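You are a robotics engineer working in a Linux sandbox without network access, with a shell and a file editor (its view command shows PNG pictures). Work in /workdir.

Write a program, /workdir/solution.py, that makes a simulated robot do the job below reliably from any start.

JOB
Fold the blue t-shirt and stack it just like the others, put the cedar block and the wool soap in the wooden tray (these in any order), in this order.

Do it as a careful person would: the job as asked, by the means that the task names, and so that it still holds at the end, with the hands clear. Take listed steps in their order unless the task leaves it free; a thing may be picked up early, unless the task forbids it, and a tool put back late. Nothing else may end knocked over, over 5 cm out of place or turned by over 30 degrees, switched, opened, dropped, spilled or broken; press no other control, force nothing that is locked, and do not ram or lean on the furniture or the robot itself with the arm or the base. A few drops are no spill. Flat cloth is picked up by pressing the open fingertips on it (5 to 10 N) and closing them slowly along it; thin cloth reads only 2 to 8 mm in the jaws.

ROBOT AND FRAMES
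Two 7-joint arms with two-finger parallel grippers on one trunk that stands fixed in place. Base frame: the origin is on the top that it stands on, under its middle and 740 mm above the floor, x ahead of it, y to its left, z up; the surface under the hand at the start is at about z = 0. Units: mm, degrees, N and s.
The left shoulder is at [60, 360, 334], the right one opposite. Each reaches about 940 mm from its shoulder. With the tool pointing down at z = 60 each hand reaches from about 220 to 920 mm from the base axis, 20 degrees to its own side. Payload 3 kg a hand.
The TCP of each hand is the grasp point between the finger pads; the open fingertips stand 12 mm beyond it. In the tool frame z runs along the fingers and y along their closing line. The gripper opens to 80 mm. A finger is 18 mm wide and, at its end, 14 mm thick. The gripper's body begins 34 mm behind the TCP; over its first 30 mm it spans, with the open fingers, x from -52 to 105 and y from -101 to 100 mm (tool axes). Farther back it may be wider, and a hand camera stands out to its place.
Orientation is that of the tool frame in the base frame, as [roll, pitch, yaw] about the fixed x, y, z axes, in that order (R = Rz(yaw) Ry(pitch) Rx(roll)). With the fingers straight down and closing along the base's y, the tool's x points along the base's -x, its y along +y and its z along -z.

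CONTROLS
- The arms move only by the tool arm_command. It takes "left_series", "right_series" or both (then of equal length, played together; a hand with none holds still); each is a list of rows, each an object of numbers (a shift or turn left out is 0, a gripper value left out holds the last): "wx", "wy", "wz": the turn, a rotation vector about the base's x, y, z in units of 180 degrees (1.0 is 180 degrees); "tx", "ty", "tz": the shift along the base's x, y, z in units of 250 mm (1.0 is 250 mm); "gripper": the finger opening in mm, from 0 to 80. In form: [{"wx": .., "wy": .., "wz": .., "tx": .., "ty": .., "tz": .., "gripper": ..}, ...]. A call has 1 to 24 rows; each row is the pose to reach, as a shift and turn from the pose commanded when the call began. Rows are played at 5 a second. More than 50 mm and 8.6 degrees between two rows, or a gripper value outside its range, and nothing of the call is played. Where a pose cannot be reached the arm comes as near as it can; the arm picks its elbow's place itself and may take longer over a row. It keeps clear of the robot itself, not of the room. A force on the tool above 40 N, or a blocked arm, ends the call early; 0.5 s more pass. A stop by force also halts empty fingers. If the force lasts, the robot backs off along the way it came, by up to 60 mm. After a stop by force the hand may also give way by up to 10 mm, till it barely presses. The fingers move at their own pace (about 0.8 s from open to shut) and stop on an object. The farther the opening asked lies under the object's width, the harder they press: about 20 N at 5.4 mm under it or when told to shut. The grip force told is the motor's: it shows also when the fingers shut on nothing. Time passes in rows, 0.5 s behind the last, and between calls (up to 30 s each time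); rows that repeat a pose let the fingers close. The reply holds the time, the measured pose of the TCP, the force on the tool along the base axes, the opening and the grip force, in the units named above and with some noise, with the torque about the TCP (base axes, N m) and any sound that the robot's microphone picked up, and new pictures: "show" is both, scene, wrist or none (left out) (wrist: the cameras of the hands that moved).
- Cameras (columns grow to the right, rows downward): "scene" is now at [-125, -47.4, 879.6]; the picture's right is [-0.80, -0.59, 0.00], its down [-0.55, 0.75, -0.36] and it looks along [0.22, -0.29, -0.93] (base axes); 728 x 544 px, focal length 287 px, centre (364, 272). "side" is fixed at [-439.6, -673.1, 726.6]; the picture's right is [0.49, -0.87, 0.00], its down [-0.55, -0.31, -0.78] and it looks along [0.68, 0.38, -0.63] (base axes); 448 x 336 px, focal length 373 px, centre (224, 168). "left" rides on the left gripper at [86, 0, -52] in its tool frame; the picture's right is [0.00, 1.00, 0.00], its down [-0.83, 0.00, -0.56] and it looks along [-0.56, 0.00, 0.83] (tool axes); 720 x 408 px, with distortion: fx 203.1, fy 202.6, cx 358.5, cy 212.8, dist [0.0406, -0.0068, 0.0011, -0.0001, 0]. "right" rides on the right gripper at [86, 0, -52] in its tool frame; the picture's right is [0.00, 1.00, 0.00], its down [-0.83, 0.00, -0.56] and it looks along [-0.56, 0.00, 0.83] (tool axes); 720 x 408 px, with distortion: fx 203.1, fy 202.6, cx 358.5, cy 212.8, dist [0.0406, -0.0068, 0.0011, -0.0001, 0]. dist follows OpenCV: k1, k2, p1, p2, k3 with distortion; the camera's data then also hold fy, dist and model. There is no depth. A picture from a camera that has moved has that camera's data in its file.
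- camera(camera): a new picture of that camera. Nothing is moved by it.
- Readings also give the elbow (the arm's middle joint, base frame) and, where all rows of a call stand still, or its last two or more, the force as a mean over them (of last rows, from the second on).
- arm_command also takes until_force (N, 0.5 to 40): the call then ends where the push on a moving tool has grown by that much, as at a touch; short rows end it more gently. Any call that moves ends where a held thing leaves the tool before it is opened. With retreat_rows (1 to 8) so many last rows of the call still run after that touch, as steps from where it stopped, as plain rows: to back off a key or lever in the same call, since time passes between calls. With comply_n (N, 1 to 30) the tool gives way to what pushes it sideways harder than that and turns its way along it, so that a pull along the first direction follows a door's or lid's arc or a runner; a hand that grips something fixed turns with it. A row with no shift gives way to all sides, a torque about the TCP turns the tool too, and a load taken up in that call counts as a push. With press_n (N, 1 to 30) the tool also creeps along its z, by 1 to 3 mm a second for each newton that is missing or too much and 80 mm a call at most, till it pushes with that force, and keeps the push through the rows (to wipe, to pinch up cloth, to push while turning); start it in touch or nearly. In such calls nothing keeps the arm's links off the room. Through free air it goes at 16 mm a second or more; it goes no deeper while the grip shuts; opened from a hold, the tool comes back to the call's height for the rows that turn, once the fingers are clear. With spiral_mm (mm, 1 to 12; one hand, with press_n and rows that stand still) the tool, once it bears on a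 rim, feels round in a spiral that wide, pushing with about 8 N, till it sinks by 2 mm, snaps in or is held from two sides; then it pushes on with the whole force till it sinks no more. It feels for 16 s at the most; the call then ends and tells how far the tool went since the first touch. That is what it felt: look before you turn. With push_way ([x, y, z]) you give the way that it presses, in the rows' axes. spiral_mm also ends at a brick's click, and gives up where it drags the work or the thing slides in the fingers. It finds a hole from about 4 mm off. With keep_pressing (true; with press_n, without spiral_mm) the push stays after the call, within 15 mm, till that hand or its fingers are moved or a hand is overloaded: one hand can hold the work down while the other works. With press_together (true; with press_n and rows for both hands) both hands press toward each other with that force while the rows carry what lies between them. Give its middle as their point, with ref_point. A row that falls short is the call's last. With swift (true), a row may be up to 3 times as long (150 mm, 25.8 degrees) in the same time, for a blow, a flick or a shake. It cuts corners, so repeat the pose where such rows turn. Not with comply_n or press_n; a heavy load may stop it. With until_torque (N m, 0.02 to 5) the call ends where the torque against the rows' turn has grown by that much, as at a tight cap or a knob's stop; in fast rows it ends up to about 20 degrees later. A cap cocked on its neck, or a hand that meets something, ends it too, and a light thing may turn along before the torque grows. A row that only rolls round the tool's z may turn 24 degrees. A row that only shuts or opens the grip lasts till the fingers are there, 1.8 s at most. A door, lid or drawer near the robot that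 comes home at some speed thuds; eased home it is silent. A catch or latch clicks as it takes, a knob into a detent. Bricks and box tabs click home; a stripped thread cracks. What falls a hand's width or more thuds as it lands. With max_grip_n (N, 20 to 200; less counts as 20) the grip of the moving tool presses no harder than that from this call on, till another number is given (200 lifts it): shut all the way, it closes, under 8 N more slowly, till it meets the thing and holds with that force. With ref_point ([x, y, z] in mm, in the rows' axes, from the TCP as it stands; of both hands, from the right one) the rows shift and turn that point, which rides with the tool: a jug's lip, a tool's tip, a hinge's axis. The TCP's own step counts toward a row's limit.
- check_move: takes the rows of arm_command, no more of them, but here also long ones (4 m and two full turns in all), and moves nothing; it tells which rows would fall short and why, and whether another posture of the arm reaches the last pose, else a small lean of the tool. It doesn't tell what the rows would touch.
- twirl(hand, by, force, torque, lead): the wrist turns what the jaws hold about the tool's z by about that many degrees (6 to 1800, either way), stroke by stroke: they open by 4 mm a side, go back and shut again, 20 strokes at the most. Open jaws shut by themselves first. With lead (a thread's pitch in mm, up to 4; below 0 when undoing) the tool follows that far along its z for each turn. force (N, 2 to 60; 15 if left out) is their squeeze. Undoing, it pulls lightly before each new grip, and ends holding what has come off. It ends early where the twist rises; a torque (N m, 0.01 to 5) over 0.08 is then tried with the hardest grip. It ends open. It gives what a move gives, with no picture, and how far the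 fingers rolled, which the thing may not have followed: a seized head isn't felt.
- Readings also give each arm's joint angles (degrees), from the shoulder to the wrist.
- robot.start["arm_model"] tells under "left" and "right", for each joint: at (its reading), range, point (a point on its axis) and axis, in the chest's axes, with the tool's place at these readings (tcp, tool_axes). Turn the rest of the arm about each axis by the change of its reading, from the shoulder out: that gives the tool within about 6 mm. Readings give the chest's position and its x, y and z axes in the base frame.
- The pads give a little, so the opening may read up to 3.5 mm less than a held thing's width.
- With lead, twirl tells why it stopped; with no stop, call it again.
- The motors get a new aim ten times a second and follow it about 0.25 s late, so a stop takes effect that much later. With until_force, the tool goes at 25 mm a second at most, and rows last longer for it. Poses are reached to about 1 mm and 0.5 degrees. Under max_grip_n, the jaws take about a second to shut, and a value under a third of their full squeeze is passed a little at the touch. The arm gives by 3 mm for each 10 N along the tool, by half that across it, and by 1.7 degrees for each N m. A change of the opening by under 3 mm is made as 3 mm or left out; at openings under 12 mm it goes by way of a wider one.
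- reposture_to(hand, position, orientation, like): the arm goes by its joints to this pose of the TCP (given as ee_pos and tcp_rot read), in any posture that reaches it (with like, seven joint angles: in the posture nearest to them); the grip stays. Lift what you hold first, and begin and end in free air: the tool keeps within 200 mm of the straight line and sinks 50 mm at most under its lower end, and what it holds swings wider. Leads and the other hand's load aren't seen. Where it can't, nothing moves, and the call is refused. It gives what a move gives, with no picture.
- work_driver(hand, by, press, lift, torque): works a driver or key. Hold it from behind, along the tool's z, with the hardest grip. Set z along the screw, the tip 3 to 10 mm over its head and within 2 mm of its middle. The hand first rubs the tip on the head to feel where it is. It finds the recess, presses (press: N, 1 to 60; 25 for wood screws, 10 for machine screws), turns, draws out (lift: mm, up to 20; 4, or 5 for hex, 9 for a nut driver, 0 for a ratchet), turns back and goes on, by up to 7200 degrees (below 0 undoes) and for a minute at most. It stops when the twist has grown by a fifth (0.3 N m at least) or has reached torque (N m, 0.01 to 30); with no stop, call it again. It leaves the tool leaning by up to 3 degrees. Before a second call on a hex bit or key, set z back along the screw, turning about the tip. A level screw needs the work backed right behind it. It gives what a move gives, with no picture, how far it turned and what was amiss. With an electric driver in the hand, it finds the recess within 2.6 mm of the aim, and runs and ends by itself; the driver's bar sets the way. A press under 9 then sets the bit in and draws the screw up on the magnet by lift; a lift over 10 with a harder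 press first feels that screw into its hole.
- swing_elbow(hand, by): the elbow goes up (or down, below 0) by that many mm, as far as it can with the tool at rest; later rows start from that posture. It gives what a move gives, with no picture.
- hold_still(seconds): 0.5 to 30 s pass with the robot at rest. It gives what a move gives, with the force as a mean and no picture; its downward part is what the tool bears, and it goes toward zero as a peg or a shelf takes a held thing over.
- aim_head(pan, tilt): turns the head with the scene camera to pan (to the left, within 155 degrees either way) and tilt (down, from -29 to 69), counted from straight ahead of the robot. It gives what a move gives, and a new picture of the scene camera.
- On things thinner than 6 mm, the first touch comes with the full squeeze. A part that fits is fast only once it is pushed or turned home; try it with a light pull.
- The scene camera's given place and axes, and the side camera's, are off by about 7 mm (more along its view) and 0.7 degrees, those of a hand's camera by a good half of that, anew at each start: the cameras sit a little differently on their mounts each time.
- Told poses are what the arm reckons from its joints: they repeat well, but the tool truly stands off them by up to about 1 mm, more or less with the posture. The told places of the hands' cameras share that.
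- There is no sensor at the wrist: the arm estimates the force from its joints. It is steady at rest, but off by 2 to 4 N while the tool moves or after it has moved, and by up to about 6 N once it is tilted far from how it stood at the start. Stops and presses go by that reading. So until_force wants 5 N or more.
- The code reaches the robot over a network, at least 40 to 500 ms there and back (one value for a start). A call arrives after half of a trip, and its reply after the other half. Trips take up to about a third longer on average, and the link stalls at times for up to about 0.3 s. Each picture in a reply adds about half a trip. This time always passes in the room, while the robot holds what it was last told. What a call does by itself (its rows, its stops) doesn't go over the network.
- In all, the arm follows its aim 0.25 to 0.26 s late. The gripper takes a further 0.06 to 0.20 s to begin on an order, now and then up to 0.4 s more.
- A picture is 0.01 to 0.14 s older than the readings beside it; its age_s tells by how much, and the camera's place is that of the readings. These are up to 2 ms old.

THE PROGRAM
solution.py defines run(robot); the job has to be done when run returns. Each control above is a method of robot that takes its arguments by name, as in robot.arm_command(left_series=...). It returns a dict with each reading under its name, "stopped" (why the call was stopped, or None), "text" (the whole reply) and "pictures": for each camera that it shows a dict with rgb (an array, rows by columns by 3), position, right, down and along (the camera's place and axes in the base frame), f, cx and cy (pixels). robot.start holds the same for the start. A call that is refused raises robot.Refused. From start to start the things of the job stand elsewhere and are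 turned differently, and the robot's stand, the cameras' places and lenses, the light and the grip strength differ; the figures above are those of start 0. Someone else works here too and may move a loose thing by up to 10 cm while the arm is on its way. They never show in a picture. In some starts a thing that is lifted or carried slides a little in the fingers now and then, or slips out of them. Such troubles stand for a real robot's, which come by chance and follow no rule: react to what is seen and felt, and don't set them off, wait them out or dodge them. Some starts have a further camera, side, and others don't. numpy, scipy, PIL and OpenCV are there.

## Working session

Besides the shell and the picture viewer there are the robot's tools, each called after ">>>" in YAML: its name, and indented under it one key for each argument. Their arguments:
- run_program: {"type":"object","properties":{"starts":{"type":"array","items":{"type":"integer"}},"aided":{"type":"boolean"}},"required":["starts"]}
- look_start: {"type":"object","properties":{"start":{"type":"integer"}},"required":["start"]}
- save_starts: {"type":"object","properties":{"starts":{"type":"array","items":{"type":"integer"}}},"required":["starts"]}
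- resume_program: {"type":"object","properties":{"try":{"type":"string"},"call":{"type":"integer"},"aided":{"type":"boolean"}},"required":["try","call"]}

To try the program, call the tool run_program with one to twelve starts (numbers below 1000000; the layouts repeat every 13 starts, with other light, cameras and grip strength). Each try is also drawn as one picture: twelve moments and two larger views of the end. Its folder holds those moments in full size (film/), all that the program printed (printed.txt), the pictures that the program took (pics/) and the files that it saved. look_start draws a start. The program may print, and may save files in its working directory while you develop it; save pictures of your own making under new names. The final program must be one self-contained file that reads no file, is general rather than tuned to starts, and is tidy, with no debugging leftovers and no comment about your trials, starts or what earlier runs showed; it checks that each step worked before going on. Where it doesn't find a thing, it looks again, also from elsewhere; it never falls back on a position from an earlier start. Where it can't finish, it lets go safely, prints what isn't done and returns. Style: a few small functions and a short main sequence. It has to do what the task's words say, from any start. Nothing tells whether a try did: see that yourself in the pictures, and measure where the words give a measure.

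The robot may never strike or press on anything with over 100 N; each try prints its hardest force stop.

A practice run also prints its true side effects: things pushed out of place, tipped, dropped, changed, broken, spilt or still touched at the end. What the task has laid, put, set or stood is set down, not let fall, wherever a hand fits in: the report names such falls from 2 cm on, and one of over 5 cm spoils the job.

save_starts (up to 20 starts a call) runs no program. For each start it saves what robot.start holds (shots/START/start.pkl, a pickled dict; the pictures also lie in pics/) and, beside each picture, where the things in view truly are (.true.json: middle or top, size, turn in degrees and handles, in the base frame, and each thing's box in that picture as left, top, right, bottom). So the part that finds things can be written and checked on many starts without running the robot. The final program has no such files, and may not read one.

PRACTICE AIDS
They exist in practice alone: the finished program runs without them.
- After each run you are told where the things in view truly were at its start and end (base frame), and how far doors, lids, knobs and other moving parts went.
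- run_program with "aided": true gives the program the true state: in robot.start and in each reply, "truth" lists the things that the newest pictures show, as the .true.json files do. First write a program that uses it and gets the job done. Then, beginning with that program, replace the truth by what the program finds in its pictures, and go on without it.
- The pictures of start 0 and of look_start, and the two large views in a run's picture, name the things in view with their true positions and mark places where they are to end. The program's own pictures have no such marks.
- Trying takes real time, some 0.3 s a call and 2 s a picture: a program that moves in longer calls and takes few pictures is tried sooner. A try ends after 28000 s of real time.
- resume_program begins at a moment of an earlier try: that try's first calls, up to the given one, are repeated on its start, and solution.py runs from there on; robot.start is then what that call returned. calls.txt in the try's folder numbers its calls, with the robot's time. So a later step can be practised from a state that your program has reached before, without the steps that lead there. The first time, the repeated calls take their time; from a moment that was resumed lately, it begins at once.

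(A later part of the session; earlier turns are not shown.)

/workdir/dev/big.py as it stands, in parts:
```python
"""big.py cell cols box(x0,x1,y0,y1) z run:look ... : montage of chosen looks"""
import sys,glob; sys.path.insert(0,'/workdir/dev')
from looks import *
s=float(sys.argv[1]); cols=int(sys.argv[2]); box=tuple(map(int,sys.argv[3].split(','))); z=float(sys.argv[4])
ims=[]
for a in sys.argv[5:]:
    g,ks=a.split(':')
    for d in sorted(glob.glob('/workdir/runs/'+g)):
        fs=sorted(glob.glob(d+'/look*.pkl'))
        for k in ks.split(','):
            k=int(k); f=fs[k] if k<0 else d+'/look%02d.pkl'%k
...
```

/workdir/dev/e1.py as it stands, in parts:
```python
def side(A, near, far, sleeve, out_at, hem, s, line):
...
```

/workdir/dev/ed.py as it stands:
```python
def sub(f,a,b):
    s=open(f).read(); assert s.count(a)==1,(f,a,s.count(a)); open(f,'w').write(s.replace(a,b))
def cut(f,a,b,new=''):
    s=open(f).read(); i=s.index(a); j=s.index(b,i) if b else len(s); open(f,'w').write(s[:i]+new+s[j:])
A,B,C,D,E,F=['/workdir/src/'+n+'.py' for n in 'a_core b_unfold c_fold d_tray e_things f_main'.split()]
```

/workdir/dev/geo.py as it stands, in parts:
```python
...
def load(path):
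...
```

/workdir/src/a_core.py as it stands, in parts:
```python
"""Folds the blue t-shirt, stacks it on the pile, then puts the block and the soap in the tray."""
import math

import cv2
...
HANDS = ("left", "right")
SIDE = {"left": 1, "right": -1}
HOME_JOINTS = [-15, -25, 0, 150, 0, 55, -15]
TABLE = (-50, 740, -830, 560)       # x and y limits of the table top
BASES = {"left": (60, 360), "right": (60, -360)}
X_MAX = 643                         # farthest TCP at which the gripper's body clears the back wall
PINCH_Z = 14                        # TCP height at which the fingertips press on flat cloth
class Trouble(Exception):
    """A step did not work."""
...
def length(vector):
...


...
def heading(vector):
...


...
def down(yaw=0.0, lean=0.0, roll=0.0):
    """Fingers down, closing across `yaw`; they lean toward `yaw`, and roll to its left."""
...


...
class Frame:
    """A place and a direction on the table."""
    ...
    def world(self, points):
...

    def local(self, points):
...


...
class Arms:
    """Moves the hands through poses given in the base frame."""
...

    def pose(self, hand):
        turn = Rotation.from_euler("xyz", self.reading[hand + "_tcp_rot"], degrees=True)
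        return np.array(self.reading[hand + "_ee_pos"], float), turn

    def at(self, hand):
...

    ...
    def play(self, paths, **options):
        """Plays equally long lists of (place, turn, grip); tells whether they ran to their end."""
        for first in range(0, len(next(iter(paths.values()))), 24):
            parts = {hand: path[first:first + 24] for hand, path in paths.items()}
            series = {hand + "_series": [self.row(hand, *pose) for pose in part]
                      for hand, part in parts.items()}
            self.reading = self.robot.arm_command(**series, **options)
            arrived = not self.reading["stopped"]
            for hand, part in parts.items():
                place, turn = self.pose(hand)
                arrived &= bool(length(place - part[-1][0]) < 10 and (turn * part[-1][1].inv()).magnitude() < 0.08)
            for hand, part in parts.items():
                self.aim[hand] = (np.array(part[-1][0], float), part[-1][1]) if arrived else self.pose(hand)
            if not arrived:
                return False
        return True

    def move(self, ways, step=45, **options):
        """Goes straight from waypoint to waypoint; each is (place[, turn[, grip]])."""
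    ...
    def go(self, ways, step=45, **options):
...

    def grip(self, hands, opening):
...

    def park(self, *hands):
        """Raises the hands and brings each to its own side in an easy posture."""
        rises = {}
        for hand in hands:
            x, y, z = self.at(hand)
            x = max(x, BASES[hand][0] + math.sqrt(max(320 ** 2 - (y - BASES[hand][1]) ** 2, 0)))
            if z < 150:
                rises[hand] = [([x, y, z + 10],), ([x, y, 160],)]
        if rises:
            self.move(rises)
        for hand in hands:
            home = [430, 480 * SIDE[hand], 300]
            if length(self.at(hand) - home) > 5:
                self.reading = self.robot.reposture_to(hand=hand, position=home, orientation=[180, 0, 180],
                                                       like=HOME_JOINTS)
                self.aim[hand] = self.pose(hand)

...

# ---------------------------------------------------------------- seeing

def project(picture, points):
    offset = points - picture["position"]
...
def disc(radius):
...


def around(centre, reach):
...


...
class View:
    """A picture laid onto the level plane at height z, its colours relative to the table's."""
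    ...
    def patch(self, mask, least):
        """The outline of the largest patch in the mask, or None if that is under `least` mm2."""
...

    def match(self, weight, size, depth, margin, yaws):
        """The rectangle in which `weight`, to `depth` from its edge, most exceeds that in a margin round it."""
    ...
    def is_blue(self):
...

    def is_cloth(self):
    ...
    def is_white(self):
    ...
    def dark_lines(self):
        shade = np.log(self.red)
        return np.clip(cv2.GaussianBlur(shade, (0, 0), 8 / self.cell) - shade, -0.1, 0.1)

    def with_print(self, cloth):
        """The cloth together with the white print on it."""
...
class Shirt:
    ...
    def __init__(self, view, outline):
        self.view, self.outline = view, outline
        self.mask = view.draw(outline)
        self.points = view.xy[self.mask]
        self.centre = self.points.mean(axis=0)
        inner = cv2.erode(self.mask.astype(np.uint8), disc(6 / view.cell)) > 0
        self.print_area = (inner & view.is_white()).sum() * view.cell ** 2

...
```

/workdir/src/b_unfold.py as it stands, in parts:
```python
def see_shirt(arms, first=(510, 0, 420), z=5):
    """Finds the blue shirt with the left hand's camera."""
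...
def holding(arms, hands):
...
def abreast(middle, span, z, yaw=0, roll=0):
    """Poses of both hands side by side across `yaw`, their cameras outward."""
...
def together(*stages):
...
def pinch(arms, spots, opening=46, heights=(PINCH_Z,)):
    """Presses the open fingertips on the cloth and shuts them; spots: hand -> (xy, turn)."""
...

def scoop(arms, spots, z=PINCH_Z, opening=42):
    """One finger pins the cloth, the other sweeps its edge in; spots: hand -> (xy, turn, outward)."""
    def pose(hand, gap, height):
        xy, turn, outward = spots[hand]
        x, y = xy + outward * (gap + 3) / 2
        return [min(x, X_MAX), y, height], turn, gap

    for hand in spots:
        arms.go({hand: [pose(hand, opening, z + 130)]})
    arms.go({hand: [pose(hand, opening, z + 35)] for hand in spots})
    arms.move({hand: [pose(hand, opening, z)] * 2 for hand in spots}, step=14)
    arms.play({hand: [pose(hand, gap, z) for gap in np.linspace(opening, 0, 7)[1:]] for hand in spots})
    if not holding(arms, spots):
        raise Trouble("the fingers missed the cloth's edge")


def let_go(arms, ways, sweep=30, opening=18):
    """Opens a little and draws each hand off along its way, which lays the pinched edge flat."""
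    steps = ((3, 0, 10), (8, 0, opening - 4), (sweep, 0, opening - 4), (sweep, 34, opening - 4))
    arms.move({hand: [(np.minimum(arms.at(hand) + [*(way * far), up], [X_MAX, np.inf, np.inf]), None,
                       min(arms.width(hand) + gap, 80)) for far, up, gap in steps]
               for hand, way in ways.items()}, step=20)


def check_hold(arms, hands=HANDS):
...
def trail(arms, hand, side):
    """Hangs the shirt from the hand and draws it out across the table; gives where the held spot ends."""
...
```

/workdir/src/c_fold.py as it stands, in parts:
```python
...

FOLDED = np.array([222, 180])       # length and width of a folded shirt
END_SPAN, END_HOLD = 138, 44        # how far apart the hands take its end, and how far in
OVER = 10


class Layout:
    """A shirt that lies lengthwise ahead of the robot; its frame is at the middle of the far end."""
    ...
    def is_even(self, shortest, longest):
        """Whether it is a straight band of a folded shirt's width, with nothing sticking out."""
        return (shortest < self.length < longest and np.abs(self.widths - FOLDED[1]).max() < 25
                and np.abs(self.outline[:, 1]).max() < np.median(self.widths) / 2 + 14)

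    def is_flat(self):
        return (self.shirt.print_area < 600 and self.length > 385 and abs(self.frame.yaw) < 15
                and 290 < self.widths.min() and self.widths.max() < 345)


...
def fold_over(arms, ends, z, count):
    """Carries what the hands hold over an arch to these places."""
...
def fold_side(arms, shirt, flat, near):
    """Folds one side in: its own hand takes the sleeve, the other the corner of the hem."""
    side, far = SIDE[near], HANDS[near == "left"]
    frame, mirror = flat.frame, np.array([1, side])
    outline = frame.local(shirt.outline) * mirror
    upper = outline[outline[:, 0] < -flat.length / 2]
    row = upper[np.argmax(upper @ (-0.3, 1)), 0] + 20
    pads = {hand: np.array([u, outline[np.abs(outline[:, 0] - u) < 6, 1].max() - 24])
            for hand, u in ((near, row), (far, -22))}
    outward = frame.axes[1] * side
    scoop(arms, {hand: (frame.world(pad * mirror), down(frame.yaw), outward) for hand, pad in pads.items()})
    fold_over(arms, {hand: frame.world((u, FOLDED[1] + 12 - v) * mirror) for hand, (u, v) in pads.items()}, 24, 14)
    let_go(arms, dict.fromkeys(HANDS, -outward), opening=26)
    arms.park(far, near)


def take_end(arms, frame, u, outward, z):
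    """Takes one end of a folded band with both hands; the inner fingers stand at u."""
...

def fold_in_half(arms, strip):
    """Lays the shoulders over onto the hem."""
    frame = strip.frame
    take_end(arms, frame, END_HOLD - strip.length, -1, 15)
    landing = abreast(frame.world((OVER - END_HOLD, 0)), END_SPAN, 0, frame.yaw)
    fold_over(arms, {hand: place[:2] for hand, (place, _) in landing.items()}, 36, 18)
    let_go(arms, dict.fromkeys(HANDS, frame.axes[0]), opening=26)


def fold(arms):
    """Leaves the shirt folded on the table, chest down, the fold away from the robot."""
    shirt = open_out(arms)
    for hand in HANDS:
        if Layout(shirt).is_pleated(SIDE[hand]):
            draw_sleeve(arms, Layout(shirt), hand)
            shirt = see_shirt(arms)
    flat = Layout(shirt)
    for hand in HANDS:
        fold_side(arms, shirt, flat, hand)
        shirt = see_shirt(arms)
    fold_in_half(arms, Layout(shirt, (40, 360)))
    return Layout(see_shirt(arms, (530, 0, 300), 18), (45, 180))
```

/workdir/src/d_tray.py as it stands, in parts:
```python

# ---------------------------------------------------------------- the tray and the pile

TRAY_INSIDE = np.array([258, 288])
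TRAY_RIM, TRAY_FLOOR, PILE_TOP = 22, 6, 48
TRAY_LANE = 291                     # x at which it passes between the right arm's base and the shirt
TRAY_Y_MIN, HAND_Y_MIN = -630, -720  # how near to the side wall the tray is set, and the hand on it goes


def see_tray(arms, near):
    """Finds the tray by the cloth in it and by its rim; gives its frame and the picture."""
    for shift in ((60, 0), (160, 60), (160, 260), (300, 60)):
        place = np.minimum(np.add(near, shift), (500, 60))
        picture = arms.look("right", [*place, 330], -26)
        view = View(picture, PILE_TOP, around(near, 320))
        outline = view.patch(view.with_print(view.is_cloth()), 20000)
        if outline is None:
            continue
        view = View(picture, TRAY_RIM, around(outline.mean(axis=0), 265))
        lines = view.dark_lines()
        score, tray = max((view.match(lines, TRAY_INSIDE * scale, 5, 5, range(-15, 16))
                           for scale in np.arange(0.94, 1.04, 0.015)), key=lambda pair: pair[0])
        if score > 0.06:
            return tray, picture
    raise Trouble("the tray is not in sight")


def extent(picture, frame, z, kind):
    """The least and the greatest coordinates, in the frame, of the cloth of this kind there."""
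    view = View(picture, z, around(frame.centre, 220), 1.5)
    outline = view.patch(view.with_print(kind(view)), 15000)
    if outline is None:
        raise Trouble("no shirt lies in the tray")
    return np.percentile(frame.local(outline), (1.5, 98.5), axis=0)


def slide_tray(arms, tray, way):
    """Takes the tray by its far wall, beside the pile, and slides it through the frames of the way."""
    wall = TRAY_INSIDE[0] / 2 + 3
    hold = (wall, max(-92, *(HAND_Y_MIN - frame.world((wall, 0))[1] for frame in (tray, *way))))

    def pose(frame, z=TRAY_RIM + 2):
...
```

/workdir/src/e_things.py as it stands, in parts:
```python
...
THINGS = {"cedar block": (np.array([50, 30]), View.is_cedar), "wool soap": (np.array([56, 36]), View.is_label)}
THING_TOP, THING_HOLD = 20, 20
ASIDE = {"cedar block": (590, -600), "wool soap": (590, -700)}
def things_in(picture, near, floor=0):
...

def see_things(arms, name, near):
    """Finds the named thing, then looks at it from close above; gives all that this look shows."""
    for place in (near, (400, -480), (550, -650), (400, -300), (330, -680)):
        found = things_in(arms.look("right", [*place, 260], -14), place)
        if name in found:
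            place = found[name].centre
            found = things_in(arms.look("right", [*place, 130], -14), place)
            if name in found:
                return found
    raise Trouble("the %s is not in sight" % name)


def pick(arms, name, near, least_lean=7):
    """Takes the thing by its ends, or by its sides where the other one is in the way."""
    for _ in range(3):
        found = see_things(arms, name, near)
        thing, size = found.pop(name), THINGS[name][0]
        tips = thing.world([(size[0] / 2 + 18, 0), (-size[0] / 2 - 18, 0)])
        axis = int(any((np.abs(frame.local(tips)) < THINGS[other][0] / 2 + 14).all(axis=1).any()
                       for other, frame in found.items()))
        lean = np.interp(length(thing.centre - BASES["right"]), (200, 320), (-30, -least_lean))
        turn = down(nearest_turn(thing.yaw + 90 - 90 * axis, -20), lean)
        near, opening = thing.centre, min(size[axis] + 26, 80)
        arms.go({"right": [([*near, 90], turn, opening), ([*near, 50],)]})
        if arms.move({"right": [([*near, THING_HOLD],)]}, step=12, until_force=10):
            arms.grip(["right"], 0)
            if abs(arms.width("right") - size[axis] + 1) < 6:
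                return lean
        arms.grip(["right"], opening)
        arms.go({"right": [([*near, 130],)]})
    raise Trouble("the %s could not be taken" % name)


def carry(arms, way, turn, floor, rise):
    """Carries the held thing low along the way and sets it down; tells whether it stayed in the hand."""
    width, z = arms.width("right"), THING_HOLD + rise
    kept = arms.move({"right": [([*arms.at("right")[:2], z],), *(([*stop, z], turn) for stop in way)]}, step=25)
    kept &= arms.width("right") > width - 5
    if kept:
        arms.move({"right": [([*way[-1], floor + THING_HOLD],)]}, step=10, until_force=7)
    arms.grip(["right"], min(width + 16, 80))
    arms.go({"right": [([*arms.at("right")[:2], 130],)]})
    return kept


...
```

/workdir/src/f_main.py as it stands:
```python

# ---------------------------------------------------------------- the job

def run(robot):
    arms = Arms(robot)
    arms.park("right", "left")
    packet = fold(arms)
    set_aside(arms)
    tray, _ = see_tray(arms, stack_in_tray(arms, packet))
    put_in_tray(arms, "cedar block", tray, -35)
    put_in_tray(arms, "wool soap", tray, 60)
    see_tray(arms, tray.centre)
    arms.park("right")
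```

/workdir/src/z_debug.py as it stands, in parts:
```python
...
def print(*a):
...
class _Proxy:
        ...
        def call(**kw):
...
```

View /workdir/pics/t.png

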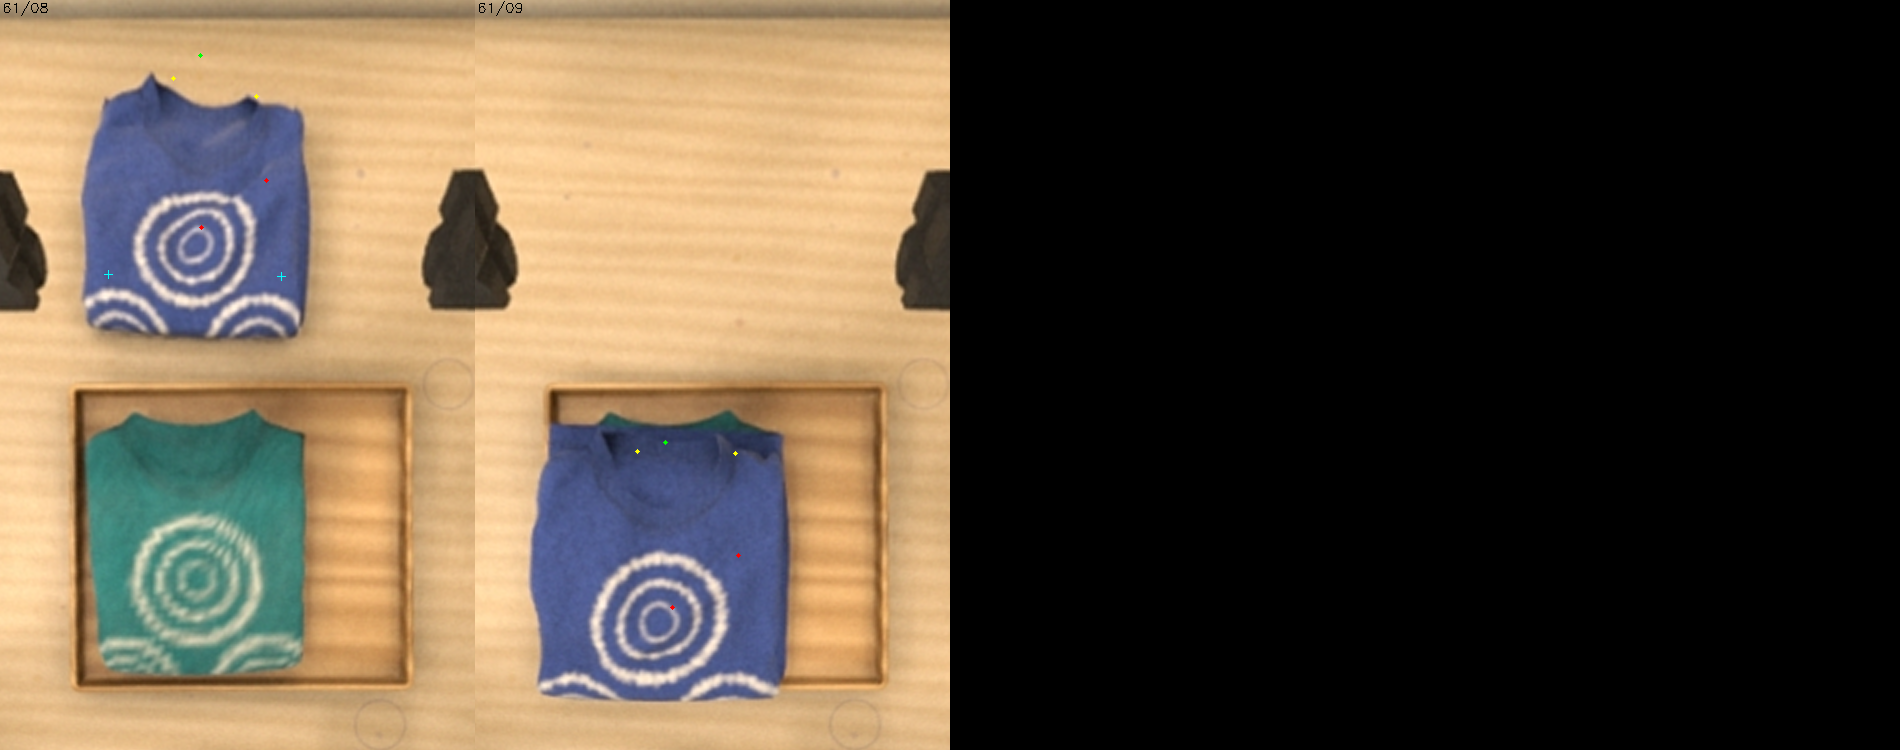

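```bash
cd /workdir && grep "^>\|^<\|LOOK" runs/020_start63/log.txt | cut -c1-140 | sed -n '14,40p'; python3 dev/big.py 1.6 5 170,700,-330,300 5 '020*63:6,7,8,9,10' '020*58:7,8,9,10' '020*60:7'
```

```text
> trail  right -1 
< trail ([420, -300])
< drag_out ([420, -300])
LOOK 4 #29 []
> spread  ([437, 132],[427, -293]) 482 330 
> pinch  {left:((437,132),R),right:((427,-293),R)} 
< spread ([620, 241],[620, -241])
LOOK 5 #43 []
> fold_fit Shirt<centre=[508, -11] print_area=2068> ([620, 241],[620, -241]) 
< fold_fit (0.845,arr,[[230, 345], [-160, 40]])
> spread  ([631, -239],[362, 103]) 462 330 
> pinch  {left:((362,103),R),right:((631,-239),R)} 
< spread ([620, 231],[620, -231])
LOOK 6 #57 []
> fold_fit Shirt<centre=[484, 6] print_area=7684> ([620, 231],[620, -231]) 
< fold_fit (0.883,arr,[[226, 317], [-222, 308]])
> spread  ([351, -135],[336, 136]) 300 435 
> pinch  {left:((336,136),R),right:((351,-135),R)} 
< spread ([620, 150],[620, -150])
LOOK 7 #71 []
> draw_sleeve  Layout<shirt=Shirt<centre=[441, -6] print_area=0> frame=Frame<centre=[634, -9] yaw=0.592 axes=[[1, 0], [0, 1]]> length=413> l
> scoop  {left:([330, 172],R,[0, 1])} {opening:36}
LOOK 8 #82 []
> draw_sleeve  Layout<shirt=Shirt<centre=[433, 5] print_area=0> frame=Frame<centre=[628, -2] yaw=1.18 axes=[[1, 0], [0, 1]]> length=407> rig
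> scoop  {right:([378, -174],R,[0, -1])} {opening:36}
LOOK 9 #93 []
> fold_side  Shirt<centre=[409, -48] print_area=0> Layout<shirt=Shirt<centre=[409, -48] print_area=0> frame=Frame<centre=[602, -61] yaw=-0.2
```

View /workdir/pics/t.png

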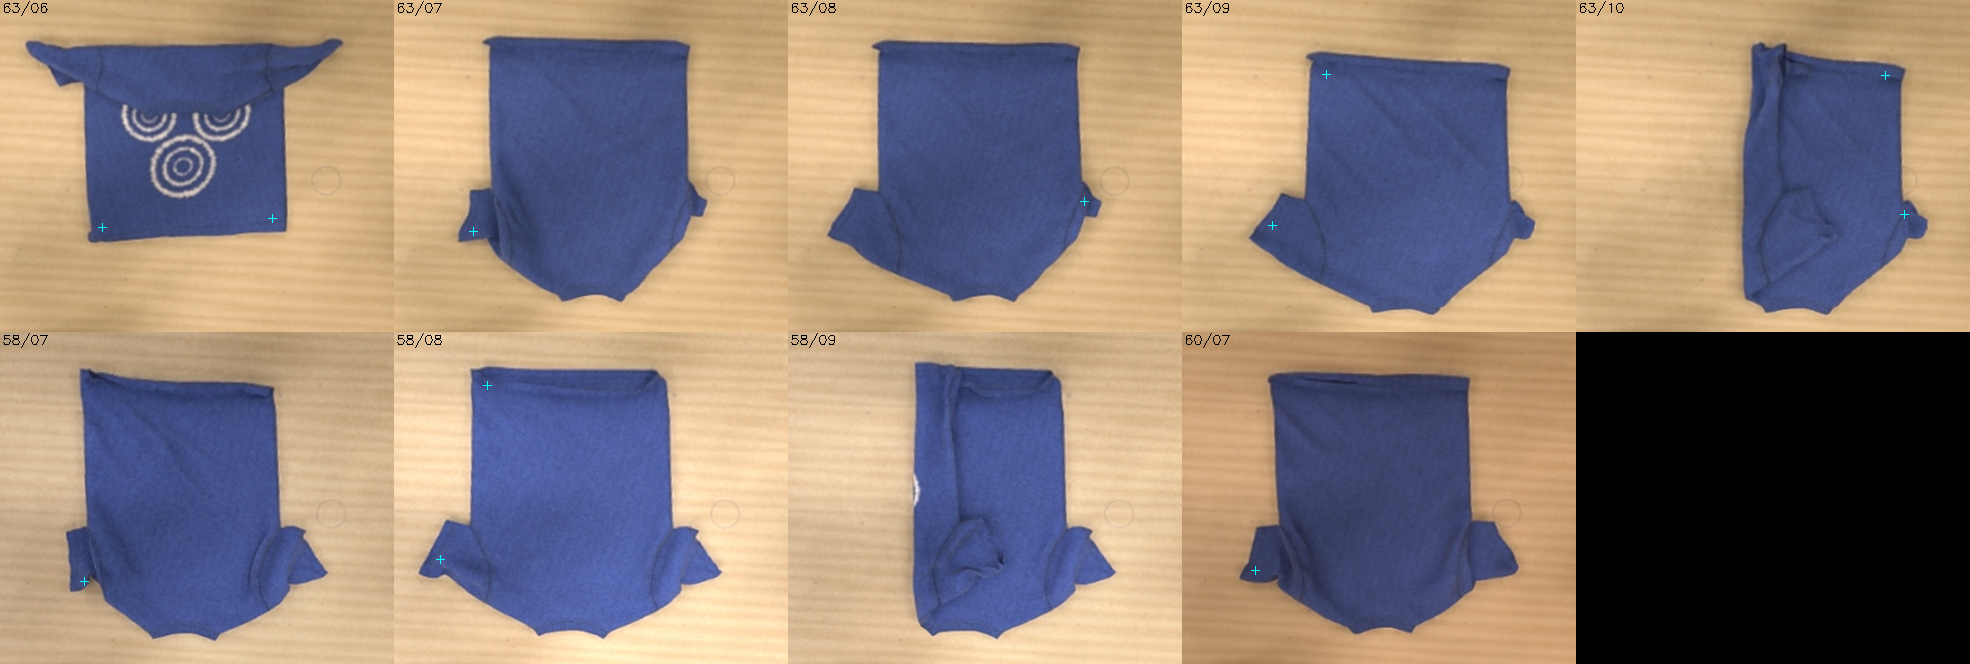

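```bash
cd /workdir && python3 - <<'EOF'
exec(open('dev/ed.py').read())
# ---- core
sub(A,"HOME_JOINTS = [-15, -25, 0, 150, 0, 55, -15]\n","")
sub(A,'''    def pose(self, hand):''','''    def call(self, control, **arguments):
        try:
            return getattr(self.robot, control)(**arguments)
        except self.robot.Refused as refusal:
            raise Trouble(str(refusal))

    def pose(self, hand):''')
sub(A,"self.robot.arm_command(**series, **options)",'self.call("arm_command", **series, **options)')
cut(A,"    def park(self","\n\n# ---------------------------------------------------------------- seeing",'''    def travel(self, hand, place, yaw=0, lean=0):
        """Goes by the joints to a pose in free air, and arrives with the elbow up."""
        bearing = heading(np.subtract(place[:2], BASES[hand]))
        like = [-SIDE[hand] * bearing, 0, 0, 140, 0, 45, SIDE[hand] * (yaw - bearing)]
        self.reading = self.call("reposture_to", hand=hand, position=[float(value) for value in place], like=like,
                                 orientation=down(yaw, lean).as_euler("xyz", degrees=True).tolist())
        self.aim[hand] = self.pose(hand)

    def park(self, *hands):
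        """Raises the hands and brings each to its own side."""
        rises = {}
        for hand in hands:
            x, y, z = self.at(hand)
            x = max(x, BASES[hand][0] + math.sqrt(max(320 ** 2 - (y - BASES[hand][1]) ** 2, 0)))
            if z < 150:
                rises[hand] = [([x, y, z + 10],), ([x, y, 160],)]
        if rises:
            self.move(rises)
        for hand in hands:
            home = np.array([430, 480 * SIDE[hand], 300])
            if self.at(hand)[1] * SIDE[hand] > 560:
                self.move({hand: [(home,)]})
            elif length(self.at(hand) - home) < 5:
                continue
            self.travel(hand, home)

    def clear(self):
        """Lowers whatever the hands hold, lets it go and parks them."""
        ways = {hand: [([*self.at(hand)[:2], 60],)] for hand in HANDS
                if 0.6 < self.width(hand) < 12 and self.at(hand)[2] > 70}
        if ways:
            self.move(ways, step=30)
        self.move({hand: [(self.at(hand), None, min(self.width(hand) + 20, 80))] for hand in HANDS})
        self.park(*HANDS)

    def look(self, hand, place, lean):
        """A picture from the hand's camera, which looks straight down at a lean of -34."""
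        if self.width(hand) < 75:
            self.grip([hand], 80)
        self.travel(hand, place, 0, lean)
        return self.call("camera", camera=hand)["pictures"][hand]
''')
sub(A,'''        shade = np.log(self.red)
        return np.clip(cv2.GaussianBlur(shade, (0, 0), 8 / self.cell) - shade, -0.1, 0.1)''','''        """How much darker than its surroundings the wood is."""
        wood = 1 - cv2.dilate(self.is_cloth().astype(np.float32), disc(4 / self.cell))
        shade, blur = np.log(self.red), lambda image: cv2.GaussianBlur(image, (0, 0), 8 / self.cell)
        return np.clip(blur(shade * wood) / (blur(wood) + 1e-6) - shade, -0.1, 0.1) * wood''')
sub(A,'''        self.print_area = (inner & view.is_white()).sum() * view.cell ** 2''','''        self.printed = view.xy[inner & view.is_white()]
        self.print_area = len(self.printed) * view.cell ** 2''')
# ---- scoop with a second and third try
cut(B,"def scoop(","def let_go(",'''def scoop(arms, spots, z=PINCH_Z - 0.5, opening=42):
    """One finger pins the cloth, the other sweeps its edge in; spots: hand -> (xy, turn, outward)."""
    def pose(hand, gap, rise=0):
        xy, turn, outward = spots[hand]
        x, y = xy + outward * ((gap + 3) / 2 - deeper)
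        return [min(x, X_MAX), y, z - deeper / 6 + rise], turn, gap

    for deeper in (0, 7, 14):
        for hand in spots:
            arms.go({hand: [pose(hand, opening + deeper, 35 if deeper else 130)]})
        arms.go({hand: [pose(hand, opening + deeper, 35)] for hand in spots})
        arms.move({hand: [pose(hand, opening + deeper)] * 2 for hand in spots}, step=14)
        arms.play({hand: [pose(hand, gap) for gap in np.linspace(opening + deeper, 0, 7)[1:]] for hand in spots})
        spots = {hand: spot for hand, spot in spots.items() if not holding(arms, [hand])}
        if not spots:
            return
    raise Trouble("the fingers missed the cloth's edge")


''')
# ---- folding
sub(C,"FOLDED = np.array([222, 180])       # length and width of a folded shirt\nEND_SPAN, END_HOLD = 138, 44        # how far apart the hands take its end, and how far in\nOVER = 10\n",
"FOLDED_WIDTH = 180\nEND_SPAN, END_HOLD = 138, 44        # how far apart the hands take the end of the band, and how far in\nHEM_X, COLLAR_BEYOND = 627, 35      # where the hem lies for the last fold, and how far past it the collar goes\n")
sub(C,"np.abs(self.widths - FOLDED[1]).max() < 25","np.abs(self.widths - FOLDED_WIDTH).max() < 22")
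sub(C,"FOLDED[1] + 12 - v","FOLDED_WIDTH + 7 - v")
cut(C,"def fold_in_half(","def fold(arms)",'''def fold_in_half(arms, band):
    """Draws the band in by its shoulders, to leave room at the wall, and lays them over onto the hem."""
    take_end(arms, band.frame, END_HOLD - band.length, -1, 15)
    frame = Frame(band.frame.world((min(HEM_X - band.frame.centre[0], 0), 0)), band.frame.yaw)
    arms.go(together(abreast(frame.world((END_HOLD - band.length, 0)), END_SPAN, 24, frame.yaw)), step=12)
    landing = abreast(frame.world((COLLAR_BEYOND - END_HOLD, 0)), END_SPAN, 0, frame.yaw)
    fold_over(arms, {hand: place[:2] for hand, (place, _) in landing.items()}, 36, 18)
    let_go(arms, dict.fromkeys(HANDS, frame.axes[0]), opening=26)


def see_packet(arms):
    return Layout(see_shirt(arms, (530, 0, 300), 20), (45, 180))


''')
cut(C,'''    """Leaves the shirt folded''',"    shirt = open_out",'''    """Leaves the shirt folded on the table, chest up, the collar away from the robot."""\n''')
cut(C,"    fold_in_half(arms, Layout(shirt",None,'''    band = Layout(shirt, (40, 360))
    if not band.is_even(385, 460):
        raise Trouble("the sides are not folded in evenly")
    fold_in_half(arms, band)
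    packet = see_packet(arms)
    if not (packet.is_even(190, 240) and packet.shows_chest()):
        raise Trouble("the shirt is not folded neatly")
''')
sub(C,'''    def is_flat(self):''','''    def shows_chest(self):
        """Whether the print lies on top and in the middle."""
        return self.shirt.print_area > 2500 and abs(self.frame.local(self.shirt.printed)[:, 1].mean()) < 18

    def is_flat(self):''')
open(D,'w').write('''

# ---------------------------------------------------------------- the tray and the pile

TRAY_INSIDE = np.array([258, 288])
TRAY_RIM, TRAY_FLOOR, PILE_TOP = 22, 6, 48
TRAY_LANE = 286                     # x at which the tray passes between the right arm's base and the shirt
TRAY_Y_MIN, HAND_Y_MIN = -630, -720  # how near to the side wall the tray is set, and the hand on it goes


def see_tray(arms, near):
    """Finds the tray by the cloth in it and by its rim; gives its frame and the picture."""
    for shift in ((60, 0), (100, 60), (160, 260), (300, 60)):
        arms.park("right")
        picture = arms.look("right", [*np.clip(np.add(near, shift), (0, -630), (500, 60)), 330], -26)
        view = View(picture, PILE_TOP, around(near, 175 + length(shift)))
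        cloth = view.with_print(view.is_cloth())
        outline = view.patch(cloth & ~view.is_blue(), 20000)
        outline = view.patch(cloth, 20000) if outline is None else outline
        if outline is None:
            continue
        view = View(picture, TRAY_RIM, around(outline.mean(axis=0), 265))
        lines = view.dark_lines()
        score, tray = max((view.match(lines, TRAY_INSIDE * scale, 5, 5, range(-15, 16))
                           for scale in np.arange(0.94, 1.04, 0.015)), key=lambda pair: pair[0])
        if score > 0.04:
            return tray, picture
    raise Trouble("the tray is not in sight")


def slide_tray(arms, tray, way):
    """Takes the tray by its far wall, beside the pile, and slides it through the frames of the way."""
    wall = TRAY_INSIDE[0] / 2 + 3
    hold = (wall, max(-92, *(HAND_Y_MIN - frame.world((wall, 0))[1] for frame in (tray, *way))))

    def pose(frame, z=TRAY_RIM + 2):
        return [*frame.world(hold), z], down(frame.yaw + 90)

    arms.travel("right", pose(tray, 200)[0], tray.yaw + 90)
    arms.go({"right": [(*pose(tray, 55), 30)]})
    if arms.move({"right": [pose(tray)]}, step=12, until_force=10):
        arms.grip(["right"], 0)
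        if 1 < arms.width("right") < 10:
            arms.move({"right": [pose(stop) for stop in way]}, step=14)
    arms.grip(["right"], 24)
    arms.move({"right": [([*arms.at("right")[:2], 180],)]})


def move_tray(arms, tray, goal):
    """Slides the tray along its lane till it is seen to stand at the goal."""
    for _ in range(4):
        lane = [(TRAY_LANE, np.clip(y, TRAY_Y_MIN, -170)) for y in (tray.centre[1], goal[1])]
        stops = [*lane, goal] if length(tray.centre - goal) > 110 else [goal]
        slide_tray(arms, tray, [Frame(stop, 0) for stop in stops])
        tray, picture = see_tray(arms, arms.at("right")[:2] + (-130, 90))
        if length(tray.centre - goal) < 14:
            return tray, picture
    raise Trouble("the tray could not be slid to its place")


def extent(picture, tray, z, kind):
    """The least and the greatest coordinates of the cloth of this kind in the tray."""
    view = View(picture, z, around(tray.centre, 172), 1.5)
    outline = view.patch(view.with_print(kind(view)), 15000)
    if outline is None:
        raise Trouble("no shirt lies in the tray")
    return np.percentile(tray.local(outline), (1.5, 98.5), axis=0)


def draw_onto(arms, packet, pile):
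    """Draws the folded shirt by its fold up onto the pile, whose frame is at its middle."""
    start = Frame(packet.frame.world((-packet.length, 0)), packet.frame.yaw)
    take_end(arms, start, 30, -1, 18)
    end = 41 - (packet.length + 8) / 2
    stages = [abreast(pile.world((u, 0)), END_SPAN, PILE_TOP + z, pile.yaw, roll)
              for u, z, roll in ((120, 60, 0), (20, 60, -5), (end + 26, 45, -12), (end, 26, -12))]
    arms.go(together(abreast(start.world((15, 0)), END_SPAN, 75, start.yaw), *stages), step=15)
    check_hold(arms)
    let_go(arms, dict.fromkeys(HANDS, -pile.axes[0]), opening=34)
    arms.park("left", "right")


def stack(arms, tray, picture):
    """Stacks the folded shirt that lies behind the tray; tells whether its edges meet the pile's."""
    try:
        pile = extent(picture, tray, PILE_TOP - 8, View.is_cloth)
        draw_onto(arms, see_packet(arms), Frame(tray.world(pile.mean(axis=0)), tray.yaw))
        tray, picture = see_tray(arms, tray.centre)
        return np.abs(extent(picture, tray, PILE_TOP + 20, View.is_blue) - pile).max() < 18
    except Trouble:
        arms.clear()
        return False


def lift_off(arms, tray):
    """Hangs the shirt from the left hand, clear of the tray."""
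    spot = see_shirt(arms, (380, 0, 420), PILE_TOP).centre
    floor = PILE_TOP * (np.abs(tray.local(spot)) < TRAY_INSIDE / 2 + 25).all()
    pinch(arms, {"left": (spot, down(-50))}, 70, (floor + 30, floor + PINCH_Z))
    arms.go({"left": [([max(spot[0], 280), spot[1], 380],), ([430, 330, 560], down())]})


def stack_in_tray(arms, home):
    """Slides the tray up to the folded shirt, stacks the shirt, and slides the tray back."""
    packet = see_packet(arms)
    x, y = packet.frame.world((-packet.length, 0))
    tray, picture = move_tray(arms, see_tray(arms, home)[0], (min(x - 175, TRAY_LANE), np.clip(y, -10, 10) - 36))
    try:
        if stack(arms, tray, picture):
            return True
        lift_off(arms, tray)
        return False
    finally:
        move_tray(arms, see_tray(arms, tray.centre)[0], home)
''')
cut(E,"def see_things(","def pick(",'''def see_things(arms, name, near):
    """Finds the named thing, then looks at it from close above; gives all that this look shows."""
    for place in (near, (400, -480), (550, -650), (400, -300), (330, -660)):
        arms.park("right")
        found = things_in(arms.look("right", [*place, 260], -14), place)
        if name in found:
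            place = found[name].centre
            found = things_in(arms.look("right", [*place, 130], -14), place)
            if name in found:
                return found
    raise Trouble("the %s is not in sight" % name)


''')
cut(E,"def carry(",None,'''def carry(arms, way, turn, floor):
    """Carries the held thing low along the way and sets it down; tells whether it got there."""
    width, z = arms.width("right"), THING_HOLD + TRAY_RIM + 9
    arrived = arms.move({"right": [([*arms.at("right")[:2], z],), *(([*stop, z], turn) for stop in way)]}, step=25)
    held = arms.width("right") > width - 5
    if held:
        arms.move({"right": [([*arms.at("right")[:2], floor + THING_HOLD],)]}, step=10, until_force=7)
    arms.grip(["right"], min(width + 16, 80))
    arms.move({"right": [([*arms.at("right")[:2], 150],)]})
    return arrived and held


def set_aside(arms, name):
    """Takes the thing out of the tray's way."""
    near = (380, -470)
    for _ in range(5):
        lean = pick(arms, name, near)
        if carry(arms, [ASIDE[name]], down(0, lean), 0):
            return
        near = arms.at("right")[:2]
    raise Trouble("the %s could not be moved" % name)


def see_in_tray(arms, home):
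    """Gives the tray's frame, and where in it the things lie that are inside."""
    tray, _ = see_tray(arms, home)
    found = things_in(arms.look("right", [*tray.world((70, -50)), 220], -14), tray.centre, TRAY_FLOOR)
    places = {name: tray.local(frame.centre) for name, frame in found.items()}
    return tray, {name: place for name, place in places.items() if (np.abs(place) < TRAY_INSIDE / 2 - 10).all()}


def put_in_tray(arms, name, home):
    """Sets the thing down on the free strip beside the pile."""
    near = ASIDE[name]
    tray, inside = see_in_tray(arms, home)
    for _ in range(5):
        taken = next(iter(inside.values()), (45, 0))[0]
        along = np.clip(taken - math.copysign(90, taken), -76, 76)
        lean = pick(arms, name, near, 10)
        way = [tray.world(stop) for stop in ((350, 0), (250, -100), (along, -100))]
        carry(arms, way, down(tray.yaw - 90, lean), TRAY_FLOOR)
        near = np.maximum(arms.at("right")[:2], (300, -700))
        tray, inside = see_in_tray(arms, home)
        if name in inside:
            return
    raise Trouble("the %s is not in the tray" % name)
''')
open(F,'w').write('''

# ---------------------------------------------------------------- the job

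def fold_well(arms):
    for _ in range(5):
        try:
            return fold(arms)
        except Trouble:
            arms.clear()
    raise Trouble("the shirt could not be folded neatly")


def fold_and_stack(arms):
    """Gives the place where the tray then stands."""
    fold_well(arms)
    for name in THINGS:
        set_aside(arms, name)
    x, y = see_tray(arms, (150, -620))[0].centre
    home = np.array([x, y + np.clip(TRAY_Y_MIN - y, -15, 36)])
    for _ in range(3):
        if stack_in_tray(arms, home):
            return home
        arms.park("right")
        trail(arms, "left", 1)
        fold_well(arms)
    raise Trouble("the shirt does not lie squarely on the pile")


def run(robot):
    arms = Arms(robot)
    to_do = ["fold and stack the blue t-shirt", *("put the %s in the tray" % name for name in THINGS)]
    try:
        home = fold_and_stack(arms)
        to_do.pop(0)
        for name in THINGS:
            put_in_tray(arms, name, home)
            to_do.pop(0)
    except Trouble as trouble:
        print("Not done, because %s: %s." % (trouble, "; ".join(to_do)))
    with contextlib.suppress(Trouble):
        arms.clear()
''')
sub(A,"import math\n","import contextlib\nimport math\n")
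EOF
cat > dev/t3.py <<'EOF'
import sys,glob,pickle
exec(''.join(open(f).read() for f in sorted(glob.glob('/workdir/src/[a-w]_*.py'))))
np.set_printoptions(precision=0,suppress=True)
class A:
    def __init__(s,p): s.p=p; s.n=0
    def look(s,*a,**k): s.n+=1; return s.p
    def park(s,*a): pass
_m=View.match; sc=[]
def m(s,*a):
    r=_m(s,*a); sc.append(r[0]); return r
View.match=m
for f,near,true in [('023_start61/look07',(150,-620),0),('023_start61/look08',(270,-32),0),('023_start61/look09',(270,-32),0),('023_start61/look10',(108,-630),0),('020_start60/look20',(126,-626),(126,-626)),('020_start59/look21',(121,-637),(121,-637))]+[(d[14:]+'/look02',(150,-620),0) for d in sorted(glob.glob('/workdir/runs/016*'))]:
    d=pickle.load(open('/workdir/runs/%s.pkl'%f,'rb')); sc.clear(); a=A(d['pic'])
    if not true: true=[t for t in d['truth'] if t['name']=='wooden tray'][0]['centre'][:2]
    t,p=see_tray(a,near); print(f,a.n,t.centre-true,t.yaw,np.round(np.array(sc)*1000), *extent(p,t,40,View.is_cloth))
EOF
python3 dev/t3.py
```

```text
023_start61/look07 1 [1. 4.] 0 [ 84.  78.  67.  81. 141. 113.  59.] [-114.  -55.] [102. 128.]
023_start61/look08 1 [2. 2.] 0 [ 82.  75.  45.  68. 146. 128.  55.] [-114.  -52.] [101. 130.]
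023_start61/look09 1 [2. 3.] 0 [73. 69. 60. 67. 84. 79. 62.] [-136.  -60.] [101. 154.]
023_start61/look10 1 [2. 3.] 0 [75. 70. 66. 74. 90. 78. 67.] [-134.  -60.] [101. 155.]
020_start60/look20 1 [ 5. -0.] -4 [49. 47. 46. 43. 52. 61. 47.] [-141.  -85.] [126. 152.]
020_start59/look21 1 [2. 3.] 3 [48. 46. 42. 42. 55. 65. 49.] [-128.  -78.] [125. 160.]
016_start32/look02 1 [ 3. -4.] 1 [ 64.  58. 124. 134.  63.  69. 102.] [-110.  -53.] [101. 124.]
016_start33/look02 1 [-3. -0.] 2 [ 81.  75.  69.  52. 121. 136.  69.] [-115.  -53.] [103. 129.]
016_start34/look02 1 [-1. -0.] -3 [ 55.  95. 146.  91.  53.  94.  95.] [-110.  -52.] [100. 123.]
016_start35/look02 1 [-0. -1.] 0 [ 72.  66.  92. 139. 102.  67. 105.] [-112.  -54.] [100. 125.]
016_start36/look02 1 [ 3. -2.] 1 [ 65.  73. 129. 113.  61.  90.  98.] [-111.  -53.] [101. 124.]
016_start37/look02 1 [-2.  3.] 3 [ 80.  77.  61.  87. 142. 101.  58.] [-114.  -54.] [102. 126.]
016_start38/look02 1 [-1. -5.] 1 [ 74.  66.  98. 139.  85.  50.  74.] [-111.  -52.] [101. 125.]
016_start39/look02 1 [-3. -1.] 4 [ 78.  72.  61.  54.  90. 127.  89.] [-115.  -53.] [104. 131.]
```

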